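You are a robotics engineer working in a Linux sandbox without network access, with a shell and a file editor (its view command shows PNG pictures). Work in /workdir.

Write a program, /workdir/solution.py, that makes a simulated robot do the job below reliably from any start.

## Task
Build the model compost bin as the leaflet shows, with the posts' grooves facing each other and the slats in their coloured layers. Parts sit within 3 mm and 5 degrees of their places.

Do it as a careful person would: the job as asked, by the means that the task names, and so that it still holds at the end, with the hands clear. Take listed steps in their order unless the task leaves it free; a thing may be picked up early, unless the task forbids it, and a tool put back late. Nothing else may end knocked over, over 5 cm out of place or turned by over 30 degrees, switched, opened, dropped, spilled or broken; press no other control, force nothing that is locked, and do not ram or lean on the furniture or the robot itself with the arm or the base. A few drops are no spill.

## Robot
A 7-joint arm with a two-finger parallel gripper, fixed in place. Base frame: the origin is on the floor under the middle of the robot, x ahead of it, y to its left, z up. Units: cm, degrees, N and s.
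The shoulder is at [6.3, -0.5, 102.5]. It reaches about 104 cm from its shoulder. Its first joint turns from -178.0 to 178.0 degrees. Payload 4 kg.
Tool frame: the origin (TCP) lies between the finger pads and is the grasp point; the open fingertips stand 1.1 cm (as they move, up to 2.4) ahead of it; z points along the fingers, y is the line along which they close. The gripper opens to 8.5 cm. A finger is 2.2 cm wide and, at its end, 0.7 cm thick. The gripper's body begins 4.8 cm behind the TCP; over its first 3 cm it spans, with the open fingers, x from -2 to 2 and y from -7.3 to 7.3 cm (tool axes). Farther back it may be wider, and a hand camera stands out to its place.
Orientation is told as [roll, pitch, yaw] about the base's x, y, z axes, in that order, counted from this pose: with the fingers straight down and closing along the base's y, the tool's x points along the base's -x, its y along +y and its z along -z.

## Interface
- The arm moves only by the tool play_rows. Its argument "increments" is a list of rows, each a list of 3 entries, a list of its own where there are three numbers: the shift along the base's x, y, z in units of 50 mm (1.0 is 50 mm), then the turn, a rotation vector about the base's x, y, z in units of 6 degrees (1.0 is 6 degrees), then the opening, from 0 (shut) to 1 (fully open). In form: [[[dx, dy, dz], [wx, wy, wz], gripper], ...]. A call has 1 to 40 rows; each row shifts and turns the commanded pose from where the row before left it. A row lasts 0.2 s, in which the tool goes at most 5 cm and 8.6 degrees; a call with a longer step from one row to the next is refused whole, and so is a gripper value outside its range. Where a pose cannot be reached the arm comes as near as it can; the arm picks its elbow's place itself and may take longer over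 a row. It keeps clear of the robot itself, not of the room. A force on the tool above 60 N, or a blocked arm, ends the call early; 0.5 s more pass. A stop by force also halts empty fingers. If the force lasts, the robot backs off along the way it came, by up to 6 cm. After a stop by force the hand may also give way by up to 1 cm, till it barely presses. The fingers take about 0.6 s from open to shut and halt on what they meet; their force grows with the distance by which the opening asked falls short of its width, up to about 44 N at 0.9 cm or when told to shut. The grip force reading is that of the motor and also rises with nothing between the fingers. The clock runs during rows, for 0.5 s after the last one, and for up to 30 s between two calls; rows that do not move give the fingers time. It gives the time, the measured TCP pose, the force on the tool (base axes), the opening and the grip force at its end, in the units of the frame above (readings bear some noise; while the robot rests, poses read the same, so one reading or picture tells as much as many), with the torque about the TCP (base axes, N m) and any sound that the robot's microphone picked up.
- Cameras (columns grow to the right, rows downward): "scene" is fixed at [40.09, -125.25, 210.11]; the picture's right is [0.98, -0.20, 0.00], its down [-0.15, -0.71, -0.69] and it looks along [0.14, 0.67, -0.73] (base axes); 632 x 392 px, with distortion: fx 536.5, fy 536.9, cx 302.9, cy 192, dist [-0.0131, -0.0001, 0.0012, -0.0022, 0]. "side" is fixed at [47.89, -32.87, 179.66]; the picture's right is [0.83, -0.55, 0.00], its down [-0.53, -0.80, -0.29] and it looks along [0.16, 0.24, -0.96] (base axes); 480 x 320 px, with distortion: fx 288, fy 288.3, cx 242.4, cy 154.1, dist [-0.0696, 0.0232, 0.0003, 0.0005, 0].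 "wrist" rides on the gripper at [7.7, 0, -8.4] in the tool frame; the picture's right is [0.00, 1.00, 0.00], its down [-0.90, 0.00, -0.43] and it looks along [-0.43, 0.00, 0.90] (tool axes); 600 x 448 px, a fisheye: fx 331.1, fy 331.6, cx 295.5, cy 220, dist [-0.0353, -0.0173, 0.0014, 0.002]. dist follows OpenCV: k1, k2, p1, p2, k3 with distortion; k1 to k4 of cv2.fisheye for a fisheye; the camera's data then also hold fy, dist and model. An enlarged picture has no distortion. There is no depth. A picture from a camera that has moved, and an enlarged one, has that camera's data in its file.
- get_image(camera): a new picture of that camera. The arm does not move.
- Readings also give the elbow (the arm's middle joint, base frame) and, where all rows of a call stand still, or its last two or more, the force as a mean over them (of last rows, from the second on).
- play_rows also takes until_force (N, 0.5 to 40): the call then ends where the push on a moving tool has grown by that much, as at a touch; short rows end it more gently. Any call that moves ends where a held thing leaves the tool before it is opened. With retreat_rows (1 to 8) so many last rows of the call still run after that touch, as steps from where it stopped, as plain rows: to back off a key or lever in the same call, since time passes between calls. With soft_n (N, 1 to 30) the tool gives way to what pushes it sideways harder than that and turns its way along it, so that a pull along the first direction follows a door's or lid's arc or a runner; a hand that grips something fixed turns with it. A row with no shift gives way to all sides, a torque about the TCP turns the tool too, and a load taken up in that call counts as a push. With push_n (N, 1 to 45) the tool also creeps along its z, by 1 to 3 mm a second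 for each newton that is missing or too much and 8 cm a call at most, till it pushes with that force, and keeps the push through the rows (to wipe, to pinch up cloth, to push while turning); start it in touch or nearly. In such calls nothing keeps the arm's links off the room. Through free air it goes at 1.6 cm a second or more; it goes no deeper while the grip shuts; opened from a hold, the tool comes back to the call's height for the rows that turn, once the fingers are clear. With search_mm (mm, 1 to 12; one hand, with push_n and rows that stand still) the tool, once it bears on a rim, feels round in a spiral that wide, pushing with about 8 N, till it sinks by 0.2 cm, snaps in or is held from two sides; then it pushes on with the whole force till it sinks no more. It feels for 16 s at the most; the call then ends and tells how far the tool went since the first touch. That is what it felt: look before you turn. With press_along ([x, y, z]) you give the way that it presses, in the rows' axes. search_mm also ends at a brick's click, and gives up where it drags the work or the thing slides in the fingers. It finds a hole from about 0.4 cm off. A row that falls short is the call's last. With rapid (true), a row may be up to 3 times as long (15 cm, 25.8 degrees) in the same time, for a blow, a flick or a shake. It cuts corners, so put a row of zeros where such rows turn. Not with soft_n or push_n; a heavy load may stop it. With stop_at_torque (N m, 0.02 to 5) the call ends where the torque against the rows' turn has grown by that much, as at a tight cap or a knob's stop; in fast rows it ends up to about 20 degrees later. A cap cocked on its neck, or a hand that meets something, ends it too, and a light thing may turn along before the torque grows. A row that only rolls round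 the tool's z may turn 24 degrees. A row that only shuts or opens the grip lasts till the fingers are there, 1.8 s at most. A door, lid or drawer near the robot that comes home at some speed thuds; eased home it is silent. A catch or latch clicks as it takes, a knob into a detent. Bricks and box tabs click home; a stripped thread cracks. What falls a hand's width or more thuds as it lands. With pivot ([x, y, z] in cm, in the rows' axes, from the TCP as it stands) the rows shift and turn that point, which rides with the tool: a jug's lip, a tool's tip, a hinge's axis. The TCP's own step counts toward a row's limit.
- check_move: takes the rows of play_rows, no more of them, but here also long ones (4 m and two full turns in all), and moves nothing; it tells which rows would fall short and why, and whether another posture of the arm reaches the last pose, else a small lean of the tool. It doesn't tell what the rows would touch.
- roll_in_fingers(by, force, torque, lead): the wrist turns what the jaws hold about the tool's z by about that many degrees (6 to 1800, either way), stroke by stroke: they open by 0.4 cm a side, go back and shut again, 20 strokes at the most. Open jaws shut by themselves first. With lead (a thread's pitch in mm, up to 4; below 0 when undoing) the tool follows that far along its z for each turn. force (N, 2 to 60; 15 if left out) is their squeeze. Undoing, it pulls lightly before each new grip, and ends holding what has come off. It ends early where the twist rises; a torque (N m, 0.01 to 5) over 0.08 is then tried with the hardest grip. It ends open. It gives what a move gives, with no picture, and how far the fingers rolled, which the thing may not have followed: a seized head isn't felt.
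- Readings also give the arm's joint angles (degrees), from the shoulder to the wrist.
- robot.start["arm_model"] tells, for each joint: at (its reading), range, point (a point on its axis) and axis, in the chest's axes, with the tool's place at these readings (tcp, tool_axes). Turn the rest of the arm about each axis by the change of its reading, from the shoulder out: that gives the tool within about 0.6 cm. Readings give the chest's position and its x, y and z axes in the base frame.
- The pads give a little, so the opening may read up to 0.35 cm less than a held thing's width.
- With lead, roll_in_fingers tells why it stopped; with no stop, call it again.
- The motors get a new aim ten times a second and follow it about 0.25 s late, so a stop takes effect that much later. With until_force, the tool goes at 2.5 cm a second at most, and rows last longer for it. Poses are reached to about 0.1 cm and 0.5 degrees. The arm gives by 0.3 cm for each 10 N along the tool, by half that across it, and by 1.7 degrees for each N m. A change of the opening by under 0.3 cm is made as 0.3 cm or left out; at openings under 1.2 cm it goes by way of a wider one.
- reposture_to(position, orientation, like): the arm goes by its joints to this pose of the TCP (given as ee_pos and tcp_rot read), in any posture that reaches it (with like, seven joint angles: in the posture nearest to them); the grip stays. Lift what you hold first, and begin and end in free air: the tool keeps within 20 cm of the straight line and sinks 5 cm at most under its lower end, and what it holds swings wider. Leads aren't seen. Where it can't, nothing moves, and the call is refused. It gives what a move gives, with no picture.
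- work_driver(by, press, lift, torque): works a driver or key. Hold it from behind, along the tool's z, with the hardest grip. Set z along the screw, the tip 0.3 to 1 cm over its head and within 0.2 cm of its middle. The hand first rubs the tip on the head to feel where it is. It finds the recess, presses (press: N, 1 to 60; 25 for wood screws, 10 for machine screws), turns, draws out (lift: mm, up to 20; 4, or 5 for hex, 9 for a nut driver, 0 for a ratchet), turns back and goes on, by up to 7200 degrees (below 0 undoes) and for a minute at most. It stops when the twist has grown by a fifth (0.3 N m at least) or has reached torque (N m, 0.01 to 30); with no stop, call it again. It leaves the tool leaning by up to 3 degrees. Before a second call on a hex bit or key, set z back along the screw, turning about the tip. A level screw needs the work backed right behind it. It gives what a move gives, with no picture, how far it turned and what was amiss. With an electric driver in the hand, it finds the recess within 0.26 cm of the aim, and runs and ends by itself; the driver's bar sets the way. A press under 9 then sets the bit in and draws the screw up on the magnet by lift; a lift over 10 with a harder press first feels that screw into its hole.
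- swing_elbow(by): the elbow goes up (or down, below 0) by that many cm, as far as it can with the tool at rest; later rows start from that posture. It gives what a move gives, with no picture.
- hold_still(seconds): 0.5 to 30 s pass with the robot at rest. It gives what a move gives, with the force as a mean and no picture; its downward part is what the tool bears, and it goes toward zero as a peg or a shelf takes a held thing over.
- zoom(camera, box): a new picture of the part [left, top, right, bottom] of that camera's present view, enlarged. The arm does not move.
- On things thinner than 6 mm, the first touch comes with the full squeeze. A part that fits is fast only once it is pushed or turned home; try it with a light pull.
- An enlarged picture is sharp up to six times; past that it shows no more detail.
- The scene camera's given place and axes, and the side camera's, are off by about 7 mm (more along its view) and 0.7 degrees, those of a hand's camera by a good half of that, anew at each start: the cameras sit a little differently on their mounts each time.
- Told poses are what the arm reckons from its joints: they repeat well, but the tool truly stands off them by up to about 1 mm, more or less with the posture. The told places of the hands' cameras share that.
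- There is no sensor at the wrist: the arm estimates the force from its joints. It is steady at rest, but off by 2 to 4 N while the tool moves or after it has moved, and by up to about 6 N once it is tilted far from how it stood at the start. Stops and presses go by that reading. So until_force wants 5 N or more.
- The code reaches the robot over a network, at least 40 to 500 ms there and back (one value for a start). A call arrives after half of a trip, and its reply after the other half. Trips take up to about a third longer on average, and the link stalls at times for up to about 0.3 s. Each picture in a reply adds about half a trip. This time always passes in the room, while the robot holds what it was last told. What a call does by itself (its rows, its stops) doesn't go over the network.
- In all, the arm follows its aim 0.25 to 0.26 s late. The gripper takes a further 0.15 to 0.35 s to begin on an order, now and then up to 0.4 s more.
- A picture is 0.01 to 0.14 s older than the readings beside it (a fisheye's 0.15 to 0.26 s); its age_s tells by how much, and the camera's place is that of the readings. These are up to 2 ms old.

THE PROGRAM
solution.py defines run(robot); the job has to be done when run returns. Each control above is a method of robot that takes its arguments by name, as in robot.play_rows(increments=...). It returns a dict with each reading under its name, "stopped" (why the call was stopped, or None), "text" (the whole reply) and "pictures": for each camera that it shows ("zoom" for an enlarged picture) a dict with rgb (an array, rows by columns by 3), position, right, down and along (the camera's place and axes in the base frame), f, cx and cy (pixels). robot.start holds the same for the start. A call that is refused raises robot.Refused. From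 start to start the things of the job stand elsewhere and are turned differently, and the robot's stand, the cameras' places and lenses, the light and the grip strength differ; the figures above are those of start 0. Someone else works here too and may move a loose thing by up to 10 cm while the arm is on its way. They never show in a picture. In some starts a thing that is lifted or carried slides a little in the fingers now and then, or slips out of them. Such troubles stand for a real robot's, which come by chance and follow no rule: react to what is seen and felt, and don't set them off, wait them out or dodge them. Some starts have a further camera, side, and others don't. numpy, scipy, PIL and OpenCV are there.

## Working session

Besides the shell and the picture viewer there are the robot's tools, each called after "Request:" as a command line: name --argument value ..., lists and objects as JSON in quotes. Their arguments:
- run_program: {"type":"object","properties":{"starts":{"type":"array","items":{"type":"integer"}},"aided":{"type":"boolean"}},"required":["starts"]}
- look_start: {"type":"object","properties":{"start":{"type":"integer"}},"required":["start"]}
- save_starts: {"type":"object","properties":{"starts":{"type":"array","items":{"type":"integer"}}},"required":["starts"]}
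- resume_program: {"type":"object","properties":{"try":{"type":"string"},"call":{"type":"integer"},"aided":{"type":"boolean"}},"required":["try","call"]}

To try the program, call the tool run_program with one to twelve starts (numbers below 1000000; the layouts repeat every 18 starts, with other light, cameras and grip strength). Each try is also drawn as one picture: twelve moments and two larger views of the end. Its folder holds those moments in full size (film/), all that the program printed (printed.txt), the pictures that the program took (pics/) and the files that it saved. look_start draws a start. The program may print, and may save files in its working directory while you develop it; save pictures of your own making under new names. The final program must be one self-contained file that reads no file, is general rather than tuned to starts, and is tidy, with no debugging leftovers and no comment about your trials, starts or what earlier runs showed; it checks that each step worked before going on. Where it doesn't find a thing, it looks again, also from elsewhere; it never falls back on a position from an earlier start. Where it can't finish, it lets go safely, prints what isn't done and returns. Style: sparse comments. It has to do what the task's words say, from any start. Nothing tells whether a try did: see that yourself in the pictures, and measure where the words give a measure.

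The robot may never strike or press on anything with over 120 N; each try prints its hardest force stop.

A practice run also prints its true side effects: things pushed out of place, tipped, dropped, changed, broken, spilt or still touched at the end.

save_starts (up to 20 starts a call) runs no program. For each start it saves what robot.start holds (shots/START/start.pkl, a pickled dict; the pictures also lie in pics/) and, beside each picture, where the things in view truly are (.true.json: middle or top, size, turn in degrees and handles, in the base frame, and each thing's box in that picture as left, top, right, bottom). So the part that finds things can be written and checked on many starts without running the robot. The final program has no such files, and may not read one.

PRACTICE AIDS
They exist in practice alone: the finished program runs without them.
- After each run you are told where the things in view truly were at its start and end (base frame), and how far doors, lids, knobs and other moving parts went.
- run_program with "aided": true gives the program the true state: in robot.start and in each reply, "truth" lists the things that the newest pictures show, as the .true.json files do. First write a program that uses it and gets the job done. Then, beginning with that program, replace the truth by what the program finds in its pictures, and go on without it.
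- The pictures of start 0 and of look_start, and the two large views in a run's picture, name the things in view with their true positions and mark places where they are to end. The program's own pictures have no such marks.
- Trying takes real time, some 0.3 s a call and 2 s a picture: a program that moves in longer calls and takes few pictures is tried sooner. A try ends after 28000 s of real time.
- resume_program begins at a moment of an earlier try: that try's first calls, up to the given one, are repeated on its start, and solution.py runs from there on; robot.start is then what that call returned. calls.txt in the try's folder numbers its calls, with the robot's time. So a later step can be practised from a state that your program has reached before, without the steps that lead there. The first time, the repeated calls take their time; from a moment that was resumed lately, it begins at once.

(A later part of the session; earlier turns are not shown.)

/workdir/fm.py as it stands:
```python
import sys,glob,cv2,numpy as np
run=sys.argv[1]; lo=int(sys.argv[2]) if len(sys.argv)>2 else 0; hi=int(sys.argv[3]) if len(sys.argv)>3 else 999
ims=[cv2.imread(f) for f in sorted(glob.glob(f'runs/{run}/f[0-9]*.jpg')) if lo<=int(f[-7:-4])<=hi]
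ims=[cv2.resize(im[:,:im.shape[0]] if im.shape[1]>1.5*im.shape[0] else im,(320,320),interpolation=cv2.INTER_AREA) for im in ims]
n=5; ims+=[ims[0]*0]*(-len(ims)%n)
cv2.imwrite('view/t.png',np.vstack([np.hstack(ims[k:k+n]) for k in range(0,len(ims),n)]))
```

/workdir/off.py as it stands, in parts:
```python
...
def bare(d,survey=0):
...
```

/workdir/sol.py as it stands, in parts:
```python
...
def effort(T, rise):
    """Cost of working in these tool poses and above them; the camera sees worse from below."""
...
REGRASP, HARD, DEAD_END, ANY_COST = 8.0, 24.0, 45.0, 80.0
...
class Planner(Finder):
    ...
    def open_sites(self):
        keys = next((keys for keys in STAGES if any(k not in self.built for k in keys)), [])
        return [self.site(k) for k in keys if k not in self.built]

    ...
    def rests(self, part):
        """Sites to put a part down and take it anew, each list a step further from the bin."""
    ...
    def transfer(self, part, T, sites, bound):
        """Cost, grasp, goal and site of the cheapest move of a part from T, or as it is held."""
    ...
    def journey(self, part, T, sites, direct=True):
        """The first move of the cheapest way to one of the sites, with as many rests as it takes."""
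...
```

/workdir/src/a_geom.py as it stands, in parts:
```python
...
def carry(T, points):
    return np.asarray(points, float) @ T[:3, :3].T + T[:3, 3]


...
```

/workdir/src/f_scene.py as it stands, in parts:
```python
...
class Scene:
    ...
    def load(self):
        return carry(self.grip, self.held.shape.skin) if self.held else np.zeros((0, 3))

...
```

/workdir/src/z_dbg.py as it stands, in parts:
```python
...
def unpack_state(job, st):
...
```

```bash
cd /workdir; grep -n "TROUBLE" runs/034_start110/log.txt | head -20; python - <<'E'
import pickle
st=pickle.load(open('runs/034_start110/dbg.pkl','rb'))['states']
print([(c,len(s['built'])) for c,s in st.items()])
E
sed -n '/def save_state/,/^def note_move/p' src/z_dbg.py | head -70; sed -n 278,322p src/f_scene.py
```

```text
339:TROUBLE Trouble('a part slipped out of the fingers') t 520.4 call 225 [70.24 -5.21 89.43]
369:TROUBLE Trouble('the brown slat is not where it was') t 578.4 call 246 [77.11  1.47 84.45]
430:TROUBLE Trouble('the brown slat has shifted too far in the fingers') t 765.6 call 321 [ 60.13   6.12 100.84]
486:TROUBLE Trouble('the hand cannot get at the brown slat') t 916.2 call 384 [ 56.13 -11.36  92.05]
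498:TROUBLE Trouble('the hand cannot get at the brown slat') t 955.9 call 400 [ 70.04 -21.83  87.71]
509:TROUBLE Trouble('the hand cannot get at the brown slat') t 992.1 call 415 [ 70.08 -21.91  87.69]
520:TROUBLE Trouble('the hand cannot get at the brown slat') t 1031.5 call 430 [ 70.15 -21.86  87.67]
531:TROUBLE Trouble('the hand cannot get at the brown slat') t 1067.8 call 445 [ 70.08 -21.92  87.68]
542:TROUBLE Trouble('the hand cannot get at the brown slat') t 1106.0 call 460 [ 70.08 -21.86  87.68]
[(68, 0), (90, 1), (117, 2), (142, 3), (163, 4), (188, 5), (216, 6), (240, 6), (272, 6), (307, 7), (351, 7), (384, 8), (400, 8), (415, 8), (430, 8), (445, 8), (460, 8)]
def save_state(job):
    def pack(p):
        return (p.kind, p.colour, p.T)
    if job.base and not job.held:
        DBG['states'][DBG['calls']] = dict(base=pack(job.base), fixtures=list(map(pack, job.fixtures)), loose=list(map(pack, job.loose)),
                                           built={k: pack(p) for k, p in job.built.items()}, homes=list(job.homes), mount=job.mount, white=job.white)


def unpack_state(job, st):
    def part(t):
        return Part(t[0], t[2], t[1])
    job.base, job.fixtures, job.loose = part(st['base']), list(map(part, st['fixtures'])), list(map(part, st['loose']))
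    job.built = {k: part(t) for k, t in st['built'].items()}
    job.homes, job.mount, job.white, job.calibrated = st['homes'], st['mount'], st['white'], True
    job.farthest = max([p.skin[:, 0].max() for p in job.loose], default=0)


def restore(job):
    if RESUME is None:
        return
    import base64
    st, stale = pickle.loads(base64.b64decode(RESUME))
    unpack_state(job, st)
    job.arm.opening = job.arm.width
    job.unsure = stale


def keep_grip(part, T, sigma, pads, found, scene):
    truth = [t for t in (scene.robot.last.get('truth') or []) if norm(np.array(t.get('centre', t.get('middle', [0, 0, 0]))) - carry(T, part.shape.middle)) < 2.5]
    DBG['grips'].append(dict(shot=len(DBG['shots']) - 1, kind=part.kind, T=T, sigma=sigma, pads=pads, found=found, truth=truth))
    if truth:
        c = np.array(truth[0].get('centre', truth[0].get('middle')))
        log('     truth - prior', pads[:3, :3].T @ (c - carry(T, part.shape.middle)), 'truth - found', pads[:3, :3].T @ (c - carry(found, part.shape.middle)), {k: v for k, v in truth[0].items() if k not in ('name', 'centre', 'box', 'middle')})


def log(*a):
    DBG['lines'].append(' '.join(str(x) for x in a))
    with open(DBG['dir'] + '/log.txt', 'a') as f:
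        f.write(DBG['lines'][-1] + '\n')


def keep_shot(shot, scene):
    DBG['shots'].append(({k: v for k, v in shot.items() if k != 'rgb'}, scene.arm.tool, scene.arm.width))


def show(tag, views, shape, T0, T, others, share, frame=None, always=False):
    if not always and (len(views) > 3 or views and views[0].fisheye is not None):
        log('  (%s share %.2f)' % (tag, share), T[:3, 3], '%.1f' % bearing(T[:3, 0]))
        return
    DBG['n'] += 1
    d = np.array(difference(T0, T))
    if frame is not None:
        M = inv(frame) @ T @ inv(T0) @ frame
        d = np.array(difference(np.eye(4), M))
    log('  [%03d] %s share %.2f' % (DBG['n'], tag, share), 'shot', len(DBG['shots']), T[:3, 3], '%.1f' % bearing(T[:3, 0]), 'moved', d.ravel())
    if views:
        im = np.hstack([overlay(v, [(shape, T, others, (255, 0, 0))]) for v in views])
        cv2.putText(im, '%03d %s %.2f' % (DBG['n'], tag, share), (4, 18), 0, 0.6, (255, 0, 255), 2)
        cv2.imwrite(DBG['dir'] + '/f%03d.jpg' % DBG['n'], im, [1, 88])


def show_all(scene, views):
    DBG['n'] += 1
    ims = [overlay(v, [(p.shape, p.T, scene.screens(p), (255, 0, 0)) for p in scene.parts()]) for v in views]
    ims = [cv2.copyMakeBorder(im, 0, 600 - im.shape[0], 0, 600 - im.shape[1], 0) for im in ims]
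    ims += [ims[0] * 0] * (-len(ims) % 4)
    cv2.imwrite(DBG['dir'] + '/f%03d.jpg' % DBG['n'], np.vstack([np.hstack(ims[k:k + 4]) for k in range(0, len(ims), 4)]), [1, 88])
    log('  [%03d] survey' % DBG['n'], sorted(p.name for p in scene.parts()), 'real %.0f' % (time.time() - DBG['t0']))
    DBG.setdefault('surveys', []).append([(p.kind, p.colour, p.T) for p in scene.parts()])



class Finder(Scene):
    def __init__(self, robot):
        super().__init__(robot)
        self.asides = itertools.cycle((0.0, 5.0, -5.0))

    def missing(self, kind, colour=None):
        return KIT[kind, colour] - sum((p.kind, p.colour) == (kind, colour) for p in self.parts())

    def refresh(self):
        """Looks for lost parts where they were last, and failing that over the whole table."""
        if self.lost or self.unsure:
            self.arm.set_opening(FULL_OPENING)
        for part in list(self.lost.values()):
            self.unsure = self.unsure or not self.examine(part, part.middle)
        for _ in range(2):
            if self.unsure:
                self.survey(next(self.asides))
                self.unsure = any(self.missing(*k) > 0 for k in KIT)
        self.lost, self.unsure = {}, False

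    def survey(self, aside):
        views = self.overview(aside)
        (self.check_base if self.calibrated else self.find_base)(views)
        spots = [p.T for p in self.fixtures if p.kind in FLAT]
        if len(spots) < 2:
            wood = sum(plan_view(views, t, [BOARD_TOP]) for t in ('wood', 'lid', 'post') + COLOURS).clip(0, 1)
            found = peaks(wood, (15, 15.2), range(-45, 45, 3), 2, 0.4)
            spots = sorted((raised(T, self.base.T[2, 3] - BASE_H + BOARD_H) for T, _ in found), key=lambda T: -T[1, 3])
        for T in spots:
            views += self.views_of(carry(T, rectangle(17, 17, 0)), [
                (0, 12, 0, 42), (0, 26, 9 + aside, 40), (0, 26, -9 + aside, 40), (0, -4, 0, 40)], 1.0)
        self.fixtures = [p for p in self.fixtures if p.kind not in FLAT] + [
            p for kind, T in zip(('rack', 'tray'), spots)
            for p in self.confirm(kind, [(T, 1)], 0, views, 1, None, range(-4, 5), 2.0, 0.25)]
        if len(self.flats()) < 3:
            raise Trouble('the rack and the tray are not both in view')
        self.find_standing(views)
        for kind, colour in KIT:
            for _ in range(self.missing(kind, colour)):
                part = Part(kind, np.eye(4), colour)
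                if not self.search(self.lost.get(part.name, part), views):
                    break
        show_all(self, views)  #DBG
```

```bash
cd /workdir; python build.py --resume 034_start110 384 --stop 10
```

```text
state of call 384 built 8
2372 lines
```

Request:
resume_program --try "034_start110" --call 384

```text
start 110: the program ran to its end; ended at 1605 s after 257 calls; force stops 0; side effects: none; picture: runs/036_start110/film.png
truly, at the start (base frame, cm): compost bin base middle [58.7, -4.3, 75.1], turned -89.0 degrees; brown slat middle [68.5, 16.0, 76.0], turned -90.0 degrees; brown slat middle [73.5, 16.0, 76.0], turned -90.0 degrees; brown slat middle [48.5, 16.0, 76.0], turned -90.0 degrees; brown slat middle [53.5, 16.0, 76.0], turned -90.0 degrees; green slat middle [53.5, 31.7, 76.0], turned -90.0 degrees; green slat middle [58.5, 31.7, 76.0], turned -90.0 degrees; green slat middle [63.5, 31.7, 76.0], turned -90.0 degrees; green slat middle [63.5, 16.0, 76.0], turned -90.0 degrees; yellow slat middle [48.5, 31.7, 76.0], turned -90.0 degrees; yellow slat middle [73.5, 31.7, 76.0], turned -90.0 degrees; yellow slat middle [58.5, 16.0, 76.0], turned -90.0 degrees; yellow slat middle [68.5, 31.7, 76.0], turned -90.0 degrees; grooved post middle [45.7, -22.7, 79.9], turned 0.0 degrees; grooved post middle [45.7, -29.5, 79.9], turned -90.0 degrees; grooved post middle [45.7, -36.3, 79.9], turned 180.0 degrees
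truly, at the end (base frame, cm): compost bin base middle [58.7, -4.3, 75.1], turned -89.0 degrees; brown slat middle [45.1, 26.3, 74.3], turned -93.0 degrees; brown slat middle [65.8, -4.3, 77.8], turned -90.0 degrees; brown slat middle [58.8, -11.3, 77.8], turned 0.0 degrees; brown slat middle [51.7, -4.4, 77.8], turned 91.0 degrees; green slat middle [74.0, 15.4, 76.4], turned 87.0 degrees; green slat middle [60.0, 33.1, 76.0], turned -93.0 degrees; green slat middle [65.0, 32.8, 76.0], turned -93.0 degrees; green slat middle [64.1, 17.2, 76.0], turned -93.0 degrees; yellow slat middle [50.3, 33.6, 76.0], turned -93.0 degrees; yellow slat middle [75.0, 32.3, 76.0], turned -93.0 degrees; yellow slat middle [59.1, 17.4, 76.0], turned -93.0 degrees; yellow slat middle [70.0, 32.6, 76.0], turned -93.0 degrees; grooved post middle [51.8, -11.4, 80.3], turned 1.0 degrees; grooved post middle [65.7, 2.7, 80.3], turned -179.0 degrees; grooved post middle [51.7, 2.6, 80.3], turned -90.0 degrees
trouble: a part slipped out of the fingers
trouble: the yellow slat is not where it was
trouble: the hand cannot get at the brown slat
trouble: the hand cannot get at the brown slat
trouble: the hand cannot get at the brown slat
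trouble: the hand cannot get at the brown slat
trouble: the hand cannot get at the brown slat
trouble: the hand cannot get at the brown slat
built 8 real 540 s waiting 360 sim 1604.9 pics 66
Not done (the hand cannot get at the brown slat): brown slat, green slat, green slat, green slat, green slat, yellow slat, yellow slat, yellow slat, yellow slat, lid, thermometer
```

```bash
cd /workdir; grep -v "colour \|^    h \|settled" runs/036_start110/log.txt | cut -c1-220 | head -120
```

```text
== drag brown slat [ 79.64 -10.05  74.27] [-2.  0.  0.] lean 10 heading 15 [ 79.24 -10.15  77.12] t 916.5 real 22 call 1
  touch [ 0.12 -0.05 -0.03 -0.16 -0.15  0.07] [-0.1 -1.6  4.9]
  dragged [-2.  0.  0.] [-1.78 -0.02 -0.05 -0.21 -0.37  0.05] [1.3 0.9 6.8]
   off [-0.19 -0.08 -0.49] [0.14 0.24 0.04] [-7.9, 62.8, 6.3, 47.0, -11.2, 61.6, 30.0]
   lump brown slat [ 77.64 -10.05  75.6 ] shots 1 5 (array([77.65, -9.98, 76.38]), array([ 0.  , -1.  , -0.01]))
  [001] examine brown slat share 0.88 shot 5 [ 76.24 -10.    74.27] 89.9 moved [-0.03 -0.01  0.42  0.04  0.6  -0.04]
   keep brown slat 0.88 gap -0.03 [ 77.84 -10.    74.27] [0. 1. 0.] [-1.  0.  0.] 
== rest z90 [48.64 17.6 ] brown slat [ 77.84 -10.    74.27] z90 cost 27.5 leans 45 -45 w 3.2 [-2.35 -2.27  1.6 ] t 975.3 real 63 call 21
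   elbow [13.8, 73.5, 49.3, 17.3, -1.7, 94.0, -87.1]
  [002] refit brown slat share 0.93 shot 6 [ 79.44 -10.    74.31] 90.0 moved [0.   0.   0.03 0.03 0.02 0.07]
   elbow [16.5, 71.4, 38.2, 20.8, 9.2, 94.1, -91.3]
   off [0.07 0.11 0.1 ] [-0.08 -0.12  0.01] [13.1, 84.7, 28.1, 13.5, 16.4, 90.0, -99.5]
  [003] refit brown slat share 0.96 shot 7 [79.42 -9.98 74.31] 90.0 moved [-0.02  0.03  0.   -0.01 -0.    0.01]
  closed 3.18 40.5 [1.  0.8 3.5] [-0.03 -0.03 -0.16  0.32  0.23 -0.05]
   carry 32 heights 1.8 5.1 9.6
  [004] refit slot share 0.97 shot 8 [48.61 15.95 75.18] 89.9 moved [-0.03 -0.05  0.    0.    0.   -0.09]
     tight 0.94 loose 0.94 [-0.09  0.01  0.06 -0.33  0.33 -0.34]
  [005] grip brown slat share 0.94 shot 9 [44.55 17.46 89.51] -98.0 moved [-0.08  0.01  0.05 -0.37  0.12 -0.37]
   !! t 1036.7 stopped in row 10: the force on the tool changed by as much as was asked; the commanded pose now lies on the row's line, as far along as the tool got []
  [006] foot share 0.76 shot 10 [50.31 15.84 75.18] 89.1 moved [ 0.22 -0.02  0.15  0.    0.   -0.79]
   !! t 1044.1 stopped in row 7: the force on the tool changed by as much as was asked; the commanded pose now lies on the row's line, as far along as the tool got []
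  lowered to 0.81 (0, 0)
     tight 0.64 loose 1.00 [ 0.05 -0.02  0.3   0.69  1.13  0.9 ]
  [007] grip brown slat share 1.00 shot 11 [48.39 17.58 84.95] 175.7 moved [ 0.05 -0.02  0.3   0.69  1.13  0.9 ]
  [008] refit slot share 0.97 shot 12 [48.6  15.95 75.18] 89.9 moved [-0.01 -0.    0.   -0.   -0.   -0.  ]
     tight 0.94 loose 0.94 [ 0.   -0.    0.06  0.67 -1.08  0.44]
  [009] grip brown slat share 0.94 shot 13 [44.6  17.44 89.49] -121.1 moved [-0.   -0.    0.    0.69 -0.16  0.42]
   !! t 1057.8 stopped in row 10: the force on the tool changed by as much as was asked; the commanded pose now lies on the row's line, as far along as the tool got []
  [010] foot share 0.81 shot 14 [50.2  15.92 75.18] 90.3 moved [ 0.16 -0.    0.28 -0.   -0.    0.42]
   !! t 1067.0 stopped in row 8: the force on the tool changed by as much as was asked; the commanded pose now lies on the row's line, as far along as the tool got []
  lowered to 0.77 (0, 0)
     tight 0.88 loose 1.00 [ 1.06  0.01  1.4  -0.15 -1.67  0.05]
  [011] grip brown slat share 0.88 shot 15 [48.7  17.52 85.32] -16.8 moved [-0.   -0.    0.07  0.32  0.07  0.27]
  [012] refit slot share 0.97 shot 16 [48.58 15.94 75.18] 89.9 moved [-0.02 -0.01  0.   -0.    0.   -0.  ]
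     tight 0.88 loose 1.00 [ 0.15  0.01  0.01 -0.01  1.16 -0.32]
  [013] grip brown slat share 1.00 shot 17 [44.62 17.44 89.41] -166.0 moved [ 0.15  0.01  0.01 -0.01  1.16 -0.32]
   !! t 1081.2 stopped in row 10: the force on the tool changed by as much as was asked; the commanded pose now lies on the row's line, as far along as the tool got []
  [014] foot share 0.67 shot 18 [51.41 16.13 75.18] 90.4 moved [ 1.26  0.19  0.17 -0.   -0.    0.46]
   !! t 1086.9 stopped in row 7: the force on the tool changed by as much as was asked; the commanded pose now lies on the row's line, as far along as the tool got []
  lowered to 0.78 (1, 0)
     tight 0.58 loose 0.92 [ 0.45 -0.04  0.1  -0.96 -2.28 -0.4 ]
  [015] grip brown slat share 0.92 shot 19 [48.76 17.64 84.92] 7.1 moved [ 0.45 -0.04  0.1  -0.96 -2.28 -0.4 ]
  [016] refit slot share 0.97 shot 20 [48.61 15.93 75.18] 89.9 moved [ 0.04 -0.01  0.    0.    0.   -0.02]
     tight 0.58 loose 0.91 [-0.56 -0.01 -0.6  -0.41 -2.4  -0.18]
  [017] grip brown slat share 0.91 shot 21 [48.75 17.58 90.34] 9.2 moved [-0.56 -0.01 -0.6  -0.41 -2.4  -0.18]
   !! t 1099.3 stopped in row 10: the force on the tool changed by as much as was asked; the commanded pose now lies on the row's line, as far along as the tool got []
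  [018] foot share 0.84 shot 22 [48.79 15.68 75.18] 89.6 moved [-1.36 -0.25  0.28  0.    0.   -0.31]
   !! t 1105.0 stopped in row 8: the force on the tool changed by as much as was asked; the commanded pose now lies on the row's line, as far along as the tool got []
  lowered to 0.78 (-1, 0)
     tight 0.43 loose 0.91 [ 1.1  -0.    1.66  0.02  1.53 -0.19]
  [019] grip brown slat share 0.91 shot 23 [48.4  17.59 83.4 ] -176.3 moved [ 1.1  -0.    1.66  0.02  1.53 -0.19]
  [020] refit slot share 0.97 shot 24 [48.62 15.93 75.18] 89.9 moved [ 0.01  0.    0.   -0.   -0.    0.01]
     tight 0.67 loose 0.94 [-0.6   0.   -0.58 -0.08 -0.85 -0.03]
  [021] grip brown slat share 0.94 shot 25 [44.63 17.54 90.34] -2.3 moved [-0.6   0.   -0.58 -0.08 -0.85 -0.03]
   !! t 1118.1 stopped in row 10: the force on the tool changed by as much as was asked; the commanded pose now lies on the row's line, as far along as the tool got []
  [022] foot share 0.95 shot 26 [50.38 15.95 75.18] 89.7 moved [ 0.19  0.01  0.34  0.    0.   -0.16]
  lowered to -0.01 (0, 0.7)
   lump brown slat [48.62 15.93 76.72] shots 26 29 (array([49.8 , 15.91, 80.73]), array([0.19, 0.  , 0.98]))
  [023] examine brown slat share 0.68 shot 29 [49.79 17.48 80.54] -2.5 moved [-0.   -0.03 -0.1   0.49 -0.11 -0.43]
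   keep brown slat 0.68 gap -0.53 [49.76 15.88 80.53] [ 0.18 -0.01  0.98] [0.02 1.   0.  ] 
== rest z90 [48.64 17.6 ] brown slat [49.76 15.88 80.53] z90 cost 16.3 leans -9 -20 w 3.2 [ 2.19 -0.43  1.6 ] t 1147.4 real 204 call 105
   elbow [-6.4, 36.8, -41.9, 85.2, 32.2, 60.8, 135.9]
  [024] refit brown slat share 0.96 shot 30 [49.76 14.31 80.57] 0.3 moved [ 0.04  0.02  0.04 -0.01  0.04  2.7 ]
  [025] refit brown slat share 1.00 shot 31 [49.86 14.32 80.62] 0.2 moved [ 0.09  0.01  0.05 -0.    0.04 -0.04]
  closed 3.18 40.8 [3.  0.4 0.4] [-0.08 -0.06 -0.25 -0.12  0.17 -0.19]
   carry 14 heights 2.9 3.0 4.0
   !! t 1190.1 stopped in row 9: the held thing left the tool; the commanded pose is now the measured one ['stopped in row 9: the held thing left the tool; the commanded pose is now the measured one']
TROUBLE Trouble('a part slipped out of the fingers') t 1190.1 call 116 [52.8  15.89 85.11]
   lump brown slat [52.72 16.02 76.72] shots 31 34 (array([45.48, 23.69, 75.63]), array([-0.08, -0.99, -0.08]))
   lump brown slat [45.48 23.69 75.6 ] shots 34 37 (array([45.44, 26.19, 76.27]), array([-0.08, -1.  , -0.06]))
  [026] examine brown slat share 0.91 shot 37 [43.65 26.35 74.25] 86.5 moved [-0.07 -0.07  0.37  1.35 22.93  0.04]
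   keep brown slat 0.91 gap -0.61 [45.24 26.25 74.25] [ 0.06  1.   -0.  ] [ 1.   -0.06  0.  ] 
== rest z0 [73.63 16.01] yellow slat [48.63 31.67 75.99] z0 cost 1.5 leans 0 0 w 0.6 [0.   0.   3.82] t 1235.4 real 264 call 137
  [027] refit yellow slat share 0.19 shot 38 [49.31 32.17 74.39] 87.6 moved [ 0.68  0.5   0.   -0.    0.01 -2.39]
  [028] refit yellow slat share 0.45 shot 38 [49.95 32.13 74.39] 87.3 moved [ 1.32  0.47  0.    0.    0.01 -2.72]
  [029] refit yellow slat share 0.23 shot 39 [49.27 31.25 74.38] 86.8 moved [ 0.64 -0.41 -0.01 -0.02 -0.   -3.21]
  [030] refit yellow slat share 0.26 shot 39 [50.15 30.5  74.39] 89.1 moved [ 1.52 -1.16 -0.   -0.   -0.02 -0.93]
TROUBLE Trouble('the yellow slat is not where it was') t 1265.1 call 143 [48.57 35.6  83.16]
   lump yellow slat [48.63 31.67 76.72] shots 39 43 (array([50.62, 34.05, 76.37]), array([-0.06, -1.  ,  0.05]))
  [031] examine yellow slat share 0.71 shot 43 [50.04 33.7  74.35] 86.8 moved [ 0.13 -0.03 -0.18 -0.34 -3.78  0.09]
   keep yellow slat 0.71 gap -0.54 [50.4  33.69 75.91] [ 0.06  1.   -0.  ] [ 0.22 -0.01  0.97] 
== rest z0 [73.63 16.01] green slat [53.64 31.65 76.01] z0 cost 2.5 leans 5 5 w 0.6 [-0.88 -0.    3.81] t 1299.6 real 308 call 158
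  [032] refit green slat share 0.04 shot 44 [54.14 31.12 74.41] 86.9 moved [ 0.51 -0.53  0.    0.   -0.   -3.02]
  [033] refit green slat share 0.74 shot 44 [54.75 30.98 74.42] 86.8 moved [ 1.12 -0.67  0.   -0.   -0.01 -3.11]
== rest z0 [73.63 16.01] green slat [54.75 30.98 76.02] z0 cost 1.5 leans 0 0 w 0.6 [0.   0.   3.82] t 1325.2 real 330 call 162
  [034] refit green slat share 0.61 shot 45 [54.94 30.88 74.42] 87.1 moved [ 0.19 -0.11  0.01  0.02  0.02  0.28]
  [035] refit green slat share 0.64 shot 45 [54.94 30.89 74.42] 87.2 moved [ 0.19 -0.1   0.01  0.01  0.03  0.34]
  closed 0.59 39.3 [ 0.  -0.6 -0.2] [ 0.03 -0.07  0.05 -0.12 -0.1  -0.21]
   carry 18 heights 5.3 5.4 6.2
  [036] refit slot share 0.46 shot 46 [74.08 16.6  75.18] 87.9 moved [ 0.45  0.59  0.   -0.    0.   -2.17]
  [037] refit slot share 0.99 shot 46 [74.16 16.59 75.18] 86.8 moved [ 0.53  0.58  0.    0.    0.   -3.3 ]
     tight 0.47 loose 0.86 [ 1.25 -0.01  0.49  0.03  6.85  0.11]
  [038] grip green slat share 0.86 shot 47 [70.1  18.39 79.71] -89.7 moved [ 1.25 -0.01  0.49  0.03  6.85  0.11]
  lowered to 0.15 (0, 0)
   lump green slat [74.16 16.59 76.72] shots 47 51 (array([74.16, 15.14, 76.71]), array([ 0.05,  1.  , -0.04]))
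  [039] examine green slat share 0.88 shot 51 [74.16 15.52 77.94] -93.0 moved [-0.   -0.02  0.13  0.33 -0.22 -0.02]
   keep green slat 0.88 gap -0.62 [74.18 15.41 76.35] [-0.05 -1.    0.07] [-0.01  0.07  1.  ] 
TROUBLE Trouble('the hand cannot get at the brown slat') t 1408.3 call 192 [69.57  2.04 88.73]
   lump brown slat [45.24 26.25 75.6 ] shots 51 54 (array([45.18, 26.17, 75.71]), array([-0.06, -1.  , -0.01]))
  [040] examine brown slat share 0.93 shot 54 [46.87 26.19 74.22] -93.6 moved [ 0.22 -0.08 -0.9   1.52 24.64 -0.27]
   keep brown slat 0.93 gap -0.63 [45.27 26.29 74.22] [-0.06 -1.   -0.  ] [ 1.   -0.06  0.  ] 
TROUBLE Trouble('the hand cannot get at the brown slat') t 1442.9 call 204 [45.01 10.34 94.52]
   lump brown slat [45.27 26.29 75.6 ] shots 54 57 (array([45.17, 26.19, 75.73]), array([-0.06, -1.  , -0.02]))
  [041] examine brown slat share 0.91 shot 57 [46.85 26.21 74.24] -93.5 moved [ 0.19 -0.09 -0.88  1.42 23.9  -0.13]
   keep brown slat 0.91 gap -0.61 [45.25 26.3  74.24] [-0.06 -1.    0.  ] [ 1.   -0.06  0.  ] 
TROUBLE Trouble('the hand cannot get at the brown slat') t 1476.0 call 216 [45.01 10.41 94.52]
   lump brown slat [45.25 26.3  75.6 ] shots 57 60 (array([45.16, 26.16, 75.72]), array([-0.05, -1.  , -0.01]))
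  [042] examine brown slat share 0.77 shot 60 [46.84 26.21 74.23] -93.5 moved [ 0.18 -0.09 -0.89  1.42 24.39 -0.21]
   keep brown slat 0.77 gap -0.62 [45.24 26.3  74.23] [-0.06 -1.    0.  ] [ 1.   -0.06  0.  ] 
TROUBLE Trouble('the hand cannot get at the brown slat') t 1508.4 call 228 [45.01 10.44 94.52]
   lump brown slat [45.24 26.3  75.6 ] shots 60 63 (array([45.16, 26.21, 75.7 ]), array([-0.06, -1.  , -0.01]))
  [043] examine brown slat share 0.95 shot 63 [46.86 26.26 74.21] -93.5 moved [ 0.2  -0.06 -0.91  1.47 24.63 -0.04]
   keep brown slat 0.95 gap -0.62 [45.26 26.36 74.21] [-0.06 -1.   -0.  ] [ 1.   -0.06  0.  ] 
TROUBLE Trouble('the hand cannot get at the brown slat') t 1544.8 call 240 [44.99 10.5  94.48]
   elbow [-17.5, 11.4, -30.1, 120.3, -3.6, 31.6, 25.6]
   lump brown slat [45.26 26.36 75.6 ] shots 63 66 (array([45.16, 26.23, 75.7 ]), array([-0.05, -1.  , -0.01]))
  [044] examine brown slat share 0.91 shot 66 [46.85 26.24 74.21] -93.5 moved [ 0.19 -0.05 -0.97  2.19 24.36  0.42]
   keep brown slat 0.91 gap -0.62 [45.25 26.34 74.21] [-0.06 -1.   -0.  ] [ 1.   -0.06  0.  ] 
TROUBLE Trouble('the hand cannot get at the brown slat') t 1581.5 call 253 [44.97 10.54 94.5 ]
```

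View /workdir/runs/036_start110/film.png

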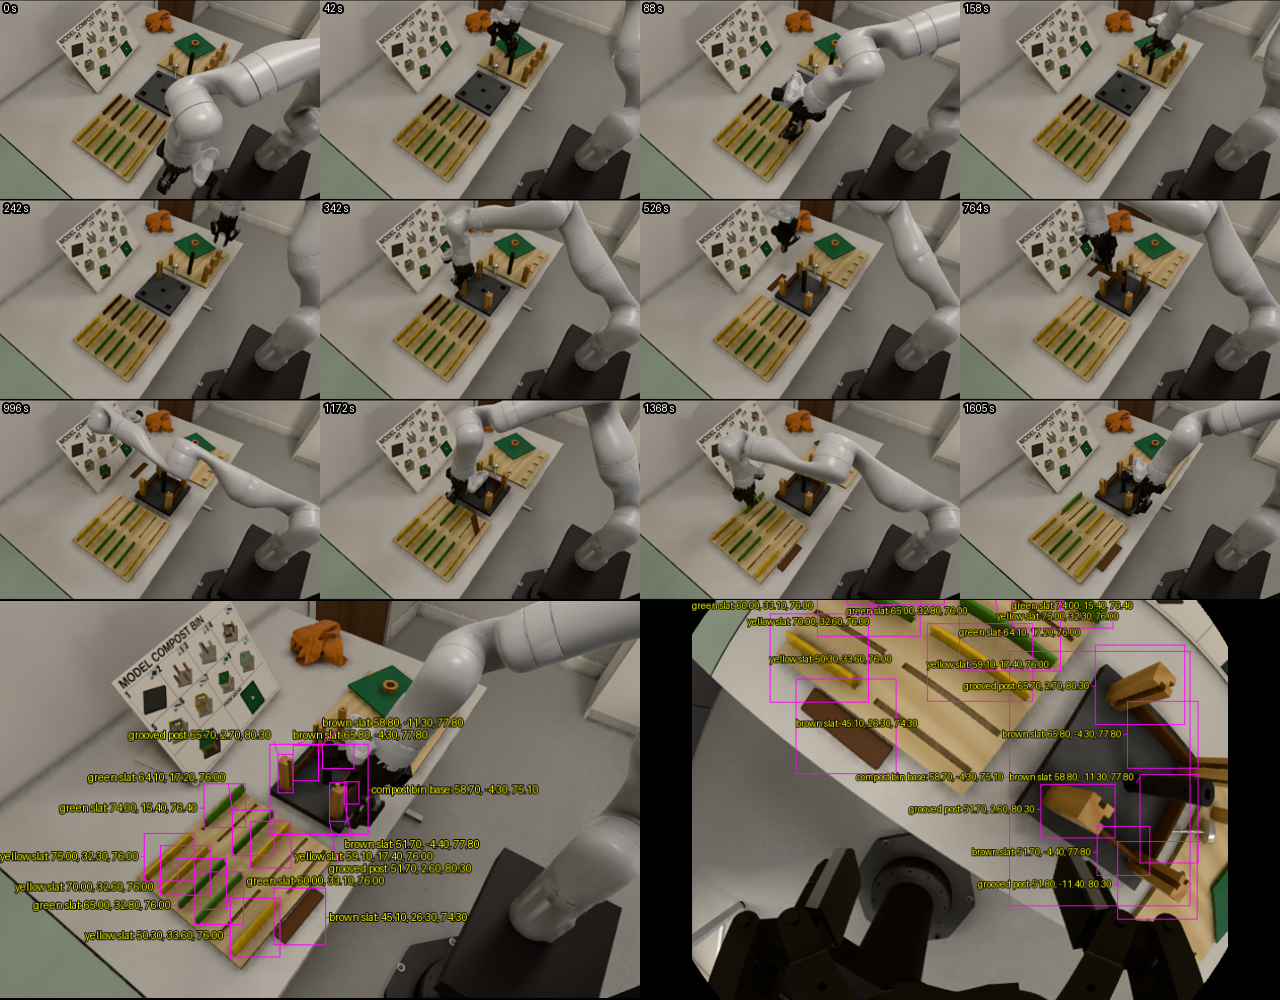

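```bash
cd /workdir; sed -n 100,125p runs/036_start110/calls.txt; ls runs/036_start110 runs/036_start110/film | head -90 | tr '\n' ' '; python - <<'E'
import pickle
d=pickle.load(open('runs/036_start110/dbg.pkl','rb'))
print(d.keys())
E
sed -n '/def note_path/,/^def /p;/def note_reply/,/^def /p' src/z_dbg.py; python fm.py 036_start110 22 27
```

```text
100 255.7 s play_rows
101 263.7 s play_rows
102 265.1 s play_rows
103 265.4 s zoom
104 265.9 s zoom
105 269.3 s play_rows
106 271.1 s play_rows
107 273.0 s play_rows
108 274.8 s play_rows
109 276.5 s play_rows
110 278.3 s play_rows
111 280.5 s play_rows
112 282.7 s play_rows
113 284.1 s play_rows
114 286.1 s play_rows
115 287.9 s play_rows
116 289.8 s play_rows
117 290.1 s zoom
118 293.3 s play_rows
119 300.0 s play_rows
120 301.8 s play_rows
121 303.2 s play_rows
122 303.5 s zoom
123 306.2 s play_rows
124 306.5 s zoom
125 310.5 s play_rows
runs/036_start110: calls.txt dbg.pkl f001.jpg f002.jpg f003.jpg f004.jpg f005.jpg f006.jpg f007.jpg f008.jpg f009.jpg f010.jpg f011.jpg f012.jpg f013.jpg f014.jpg f015.jpg f016.jpg f017.jpg f018.jpg f019.jpg f020.jpg f021.jpg f022.jpg f023.jpg f024.jpg f025.jpg f026.jpg f027.jpg f028.jpg f029.jpg f030.jpg f031.jpg f032.jpg f033.jpg f034.jpg f035.jpg f036.jpg f037.jpg f038.jpg f039.jpg f040.jpg f041.jpg f042.jpg f043.jpg f044.jpg film film.png log.txt pics printed.txt solution.py  runs/036_start110/film: 00_0s.png 01_42s.png 02_88s.png 03_158s.png 04_242s.png 05_342s.png 06_526s.png 07_764s.png 08_996s.png 09_1172s.png 10_1368s.png 11_1605s.png dict_keys(['shots', 'mount', 'camera', 'surveys', 'grips', 'states', 'lumps', 'white'])
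def note_reply(reply):
    extra = [l for l in reply['text'].splitlines() if any(w in l.lower() for w in ('sound', 'thud', 'click', 'short', 'left the', 'slid', 'slip'))]
    if reply['stopped'] or extra:
        log('   !! t %.1f' % reply['time_s'], reply['stopped'], extra)


def end_log(job):
def note_path(job, path):
    """Practice harness: lets go of the load somewhere along chosen carries."""
    if not job.held or len(path) < 4:
        return
    low = [carry(T, job.load())[:, 2].min() - TABLE for T in path]
    log('   carry', len(path), 'heights %.1f %.1f %.1f' % (min(low), np.median(low), max(low)))
    seed = int(abs(job.robot.start['ee_pos'][0] * 1000 + job.mount[0] * 1e6))
    rng = DBG.setdefault('rng', np.random.default_rng(seed))
    name = job.held.kind
    if job.held.upright and rng.random() < DROPS.get(name, 0) and DBG.get('dropped', 0) < DROPS.get('most', 99):
        DBG['dropped'] = DBG.get('dropped', 0) + 1
        k = int(rng.integers(1, len(path) + 1))
        arm = job.arm
        rows = []
        for A, B in zip([arm.aim] + path[:k], path[:k]):
            shift, turn = difference(A, B)
            n = int(max(norm(shift) / 3.0, norm(turn) / 8)) + 1
            rows += [[(shift / n / 5).tolist(), (turn / n / 6).tolist(), 0.0]] * n
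        for r in range(max(0, len(rows) - 2), len(rows)):
            rows[r] = rows[r][:2] + [min(1.0, (arm.width + 1.5) / FULL_OPENING)]
        rows += [[[0, 0, 0], [0, 0, 0], rows[-1][2]]] * 4 + [[[0, 0, 0], [0, 0, 0], 0.0]] * 5
        for r in range(0, len(rows), 40):
            arm.read(job.robot.play_rows(increments=rows[r:r + 40]))
        arm.aim = arm.tool
        log('   HARNESS dropped the', job.held.name, 'at', k, 'of', len(path), arm.tool[:3, 3], 'height %.1f' % low[k - 1])
        raise Trouble('harness drop')


UPSET = False


SWINGS = []
plain_lower = Job.lower


def harness_lower(job, goal, depth):
```

View /workdir/view/t.png

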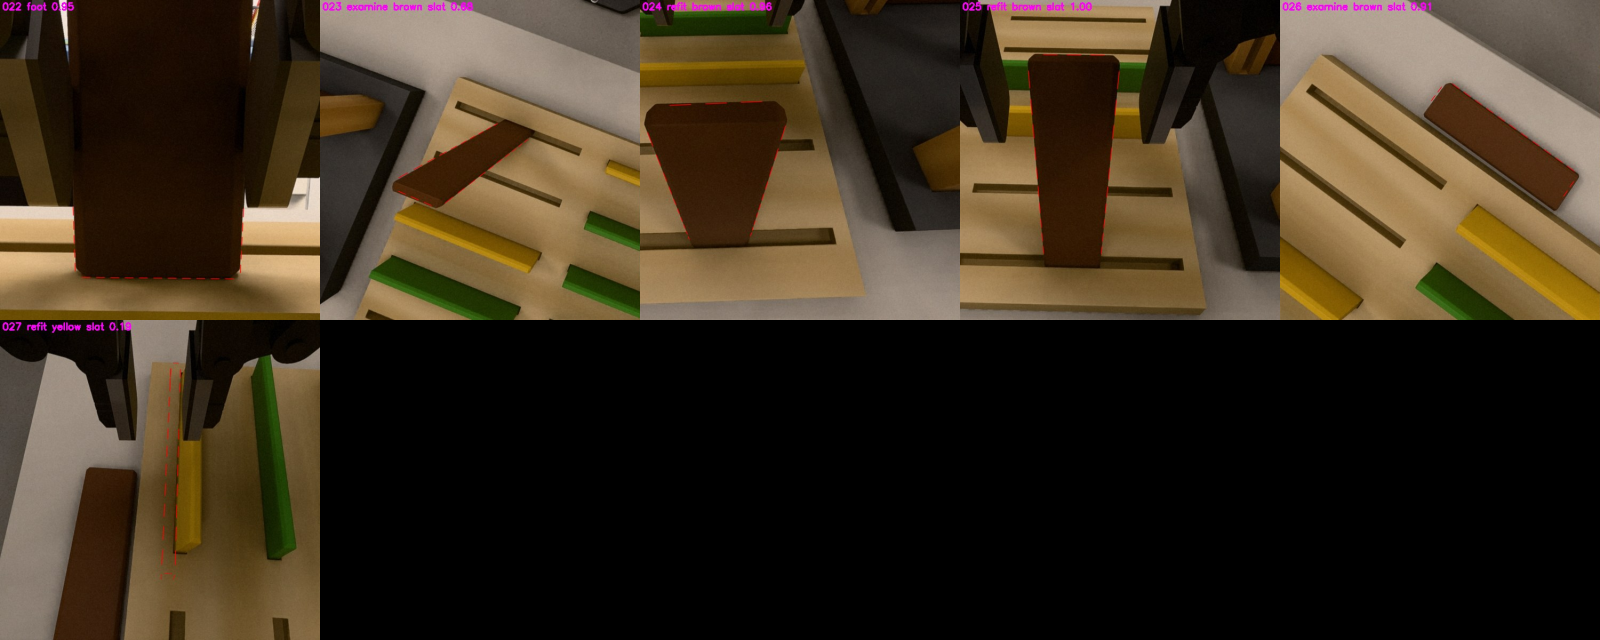

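```bash
cd /workdir; cat off.py; cat t_110.py; grep -n "slot\|foot\|SLOT" src/a_geom.py
```

```text
from sol import *
import sol,glob,pickle,types
def load(run):
    d=pickle.load(open(f'/workdir/runs/{run}/dbg.pkl','rb'))
    files=[f for f in sorted(glob.glob(f'/workdir/runs/{run}/pics/*.png'),key=lambda f:int(f.split('/')[-1].split('_')[0])) if not f.split('/')[-1].startswith('000')]
    files=files[len(files)-len(d['shots']):]
    white=next(iter(d['states'].values()))['white'] if d['states'] else d.get('white')
    def view(k):
        shot,tool,width=d['shots'][k][:3]
        v=View(dict(shot,rgb=cv2.imread(files[k])[:,:,::-1].copy()),d['mount'],placed(tool,hand_solids(width),0.1),white)
        v.tool=tool; v.width=width
        return v
    d['view']=view; d['files']=files; d['white']=white
    return d
def bare(d,survey=0):
    j=Job.__new__(Job); j.mount=d['mount']; j.camera=d['camera']; j.calibrated=True; j.white=d['white']
    j.base=None; j.fixtures=[]; j.loose=[]; j.built={}; j.held=j.grip=None; j.homes=[]; j.lost={}; j.unsure=False; j.failed_grasps=[]; j.rescues=3; j.slack=0.0; j.farthest=0.0
    j.arm=types.SimpleNamespace(reply=dict(time_s=0),width=0); j.robot=types.SimpleNamespace(last={})
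    for kind,col,T in (d['surveys'][survey] if isinstance(survey,int) else survey):
        p=Part(kind,T,col)
        if kind=='base': j.base=p
        elif kind in('rack','tray','holder'): j.fixtures.append(p)
        else: j.loose.append(p)
    for part, board in itertools.product(j.loose, j.fixtures):
        if part.kind in RECESSES and part.upright and board.kind in FLAT and over(board, part.middle):
            j.homes.append((RECESSES[part.kind], board.kind, inv(board.T) @ raised(part.T, SLOT_DEPTH)))
    return j
DBG['dir']='/workdir/view'
from off import *
sol.log=lambda *a:None
d=load('034_start110'); j=bare(d); unpack_state(j,d['states'][max(d['states'])]); j.arm.width=8.5
p=[p for p in j.loose if p.name=='brown slat'][0]; print(p.middle,'back',j.back(),'front',j.front())
g=GRASPS['slat']; T=p.T@g.G; e=effort(T,3.8); ok=np.isfinite(e); print('finite',ok.sum(),(ok&(g.width>3)).sum())
w=j.world(p).plus(p.solids())
for k in np.argsort(e+g.cost)[:12]:
    print('%.1f %.1f'%(e[k],g.cost[k]),g.width[k],T[k][:3,2],[round(w.gap(carry(backed(T[k],b),hand_skin(g.width[k]+PLAY))),2) for b in (0,2.5,5)])
print(len(j.free_shifts(p)),j.free_shifts(p)[:6])
t=time.time(); print(j.drag_for(p,j.open_sites()),time.time()-t)
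for h in (0,90,180,-90):
  print(h,[round(float(strain(backed(pose(p.middle,attitude(h,l)),2.4))),1) for l in range(-60,61,10)])
256:BASE_H, SOCKET_DEPTH, PITCH, BOARD_H, SLOT_DEPTH = 2.2, 1.5, 7.0, 1.2, 0.8
266:    """The grooves are open at the top and end above the foot."""
285:    'foot': Shape([block((-1.58, 1.58), (-0.3, 0.3), (0, 4))],
290:    'slot': Shape([block((-6, 6), (-0.2, 0.2), (-1, -0.5))], [strokes(rectangle(6.46, 0.38, 0), 0.4)]),
```

```bash
cd /workdir; sed -n 250,292p src/a_geom.py; cat > t_oe.py <<'E'
from off import *
sol.log=lambda *a:None
d=load('036_start110'); j=bare(d,[]); unpack_state(j,d['states'][105]); j.arm.width=8.5
print(list(j.built))
p=[p for p in j.loose if p.name=='brown slat'][0]; print(p.T.round(2))
sites=j.open_sites()
def show(m):
    if not m: print(None); return
    c,g,goal,site=m
    a,b=T@g.G,goal@g.G
    print('%.1f'%c,'w',g.width,'G',g.G[:3,3].round(1),'pick z',a[:3,2].round(2),'y',a[:3,1].round(2),'x',a[:3,0].round(2),'place z',b[:3,2].round(2),site.key,'%.1f'%site.cost, 'eff %.1f %.1f'%(effort(a[None],3.8)[0],effort(b[None],10)[0]))
T=p.T
show(j.transfer(p,T,sites,ANY_COST))
show(j.journey(p,T,sites))
rs=j.rests(p)
for lv in rs:
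    for r in lv:
        T=r.settled()
        print('rest',carry(T,p.shape.middle).round(1),T[:3,2].round(1),end=' ')
        show(j.transfer(p,T,sites,ANY_COST))
E
python t_oe.py
```

```text
        return self.outline[np.isinf(self.body.hit(eye, self.outline.mean(1) - eye))]


# ---------------------------------------------------------------- the kit

TABLE = 74.0
BASE_H, SOCKET_DEPTH, PITCH, BOARD_H, SLOT_DEPTH = 2.2, 1.5, 7.0, 1.2, 0.8
POST_H, TUBE_H, SLAT_H, LID_H, COLLAR_H, LID_FOOT = 11.1, 14.5, 3.2, 0.8, 2.0, 0.4
DIAL_R, DIAL_H, STEM_R, STEM_L, REST_TILT, HOLDER_H = 1.8, 1.2, 0.22, 7.0, 14.0, 7.2
COLOURS = ('brown', 'green', 'yellow')
CORNERS = [(-1, -1), (1, -1), (1, 1), (-1, 1)]
POST_SECTION = [(1.2, 1.2), (0.35, 1.2), (0.35, 0.6), (-0.35, 0.6), (-0.35, 1.2), (-1.2, 1.2), (-1.2, -1.2),
                (1.2, -1.2), (1.2, -0.35), (0.6, -0.35), (0.6, 0.35), (1.2, 0.35)]


def post_edges():
    """The grooves are open at the top and end above the foot."""
    lines = [strokes([[*p, POST_H] for p in POST_SECTION], 0.45), strokes(rectangle(1.2, 1.2, 0), 0.45)]
    lines += [strokes([[x, y, 0 if abs(x) == abs(y) else SOCKET_DEPTH], [x, y, POST_H]], 0.9, False) for x, y in POST_SECTION]
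    return lines + [strokes([[*POST_SECTION[k], SOCKET_DEPTH] for k in ends], 0.25, False) for ends in ((1, 4), (8, 11))]


SHAPES = {
    'base': Shape([block((-10, 10), (-10, 10), (-BASE_H, 0))],
                  [strokes(rectangle(10, 10, 0), 2.0), ring(1.15, 0, 12)]
                  + [strokes(rectangle(1.25, 1.25, 0, PITCH * a, PITCH * b), 0.8) for a, b in CORNERS]),
    'post': Shape([block((-1.2, 1.2), (-1.2, 1.2), (0, POST_H))], post_edges()),
    'tube': Shape([rod(1.1, (0, TUBE_H))], [ring(1.1, 0), ring(1.1, TUBE_H), ring(0.55, TUBE_H, 12)]),
    'slat': Plank(12.7, 0.6, SLAT_H, 0.15),
    'lid': Shape([block((-8.7, 8.7), (-8.7, 8.7), (0, LID_H)), rod(2.2, (-LID_FOOT, LID_H + COLLAR_H))],
                 [strokes(rectangle(8.7, 8.7, z), 1.2) for z in (0, LID_H)]
                 + [ring(2.2, LID_H + 0.02), ring(2.2, LID_H + COLLAR_H), ring(1.2, LID_H + COLLAR_H)]),
    'thermometer': Shape([rod(DIAL_R, (0, DIAL_H)), rod(STEM_R, (0.6 - STEM_L, 0))],
                         [ring(DIAL_R, 0), ring(DIAL_R, DIAL_H)]),
    'dial': Shape([rod(DIAL_R, (0, DIAL_H))], [ring(DIAL_R, 0), ring(DIAL_R, DIAL_H)]),
    'foot': Shape([block((-1.58, 1.58), (-0.3, 0.3), (0, 4))],
                  [strokes([[-1.58, y, 1.5], [-1.58, y, 0], [1.58, y, 0], [1.58, y, 1.5]], 0.3, False) for y in (-0.3, 0.3)]),
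    'holder': Shape([rod(1.1, (0, HOLDER_H))], [ring(1.1, 0.02), ring(1.1, HOLDER_H), ring(0.32, HOLDER_H, 8)]),
    'socket': Shape([block((-1, 1), (-1, 1), (-1, -0.5))], [strokes(rectangle(1.27, 1.27, 0), 0.35)]),
    'hole': Shape([block((-0.5, 0.5), (-0.5, 0.5), (-1, -0.5))], [ring(1.15, 0)]),
    'slot': Shape([block((-6, 6), (-0.2, 0.2), (-1, -0.5))], [strokes(rectangle(6.46, 0.38, 0), 0.4)]),
}
SHAPES['rack'] = SHAPES['tray'] = Shape([block((-15, 15), (-15.2, 15.2), (-BOARD_H, 0))], [strokes(rectangle(15, 15.2, 0), 2.0)])
[('post', 1), ('post', 3), ('post', 2), ('post', 0), ('tube',), ('slat', 1, 0), ('slat', 3, 0), ('slat', 0, 0)]
[[ 0.18  0.98  0.02 49.72]
 [-0.01 -0.02  1.   14.28]
 [ 0.98 -0.18  0.   80.53]
 [ 0.    0.    0.    1.  ]]
None
16.3 w 3.2 G [ 2.2 -0.4  1.6] pick z [ 0.16  0.   -0.99] y [0.02 1.   0.  ] x [-0.99  0.02 -0.16] place z [-0.34  0.   -0.94] None 14.8 eff 0.6 0.8
rest [53.6 16.  76. ] [0. 0. 1.] 1.3 w 0.6 G [ 2.6 -0.   3.8] pick z [ 0.   -0.09 -1.  ] y [-1. -0.  0.] x [ 0.   -1.    0.09] place z [ 0.09  0.   -1.  ] ('slat', 2, 0) 0.0 eff 0.0 0.0
rest [48.6 16.  76. ] [0. 0. 1.] 1.4 w 0.6 G [ 2.6 -0.   3.8] pick z [-0.   -0.09 -1.  ] y [-1.  0.  0.] x [-0.   -1.    0.09] place z [ 0.09  0.   -1.  ] ('slat', 2, 0) 0.0 eff 0.0 0.0
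rest [68.6 16.1 76. ] [0. 0. 1.] 1.3 w 0.6 G [-2.6  0.   3.8] pick z [ 0.    0.09 -1.  ] y [ 1. -0.  0.] x [0.   1.   0.09] place z [ 0.09  0.   -1.  ] ('slat', 2, 0) 0.0 eff 0.0 0.0
rest [73.6 16.  76. ] [0. 0. 1.] 1.4 w 0.6 G [-2.6  0.   3.8] pick z [-0.    0.09 -1.  ] y [1. 0. 0.] x [-0.    1.    0.09] place z [ 0.09  0.   -1.  ] ('slat', 2, 0) 0.0 eff 0.0 0.0
rest [53.6 16.  80.7] [ 0. -1.  0.] 7.7 w 0.6 G [ 1.  -0.  -1.1] pick z [ 0.   -0.94 -0.34] y [-1. -0. -0.] x [ 0.   -0.34  0.94] place z [-0.34 -0.   -0.94] ('slat', 2, 0) 0.0 eff 6.0 0.8
rest [48.6 16.  80.7] [-0. -1.  0.] 6.8 w 0.6 G [ 1.  -0.  -1.1] pick z [-0.   -0.94 -0.34] y [-1.  0. -0.] x [-0.   -0.34  0.94] place z [-0.34 -0.   -0.94] ('slat', 2, 0) 0.0 eff 5.1 0.8
rest [68.6 16.1 80.8] [-0. -1.  0.] None
rest [73.6 16.  80.7] [ 0. -1.  0.] None
rest [ 54.6 -28.2  75.4] [ 0. -1.  0.] None
rest [ 51.6 -28.2  75.4] [ 0.5 -0.9  0. ] None
rest [ 51.6 -28.2  75.4] [ 0.9 -0.5  0. ] None
rest [ 51.6 -28.2  75.4] [ 1. -0.  0.] None
rest [70.1 17.8 75.4] [0.9 0.5 0. ] None
rest [ 54.6 -25.2  75.4] [0.5 0.9 0. ] None
```

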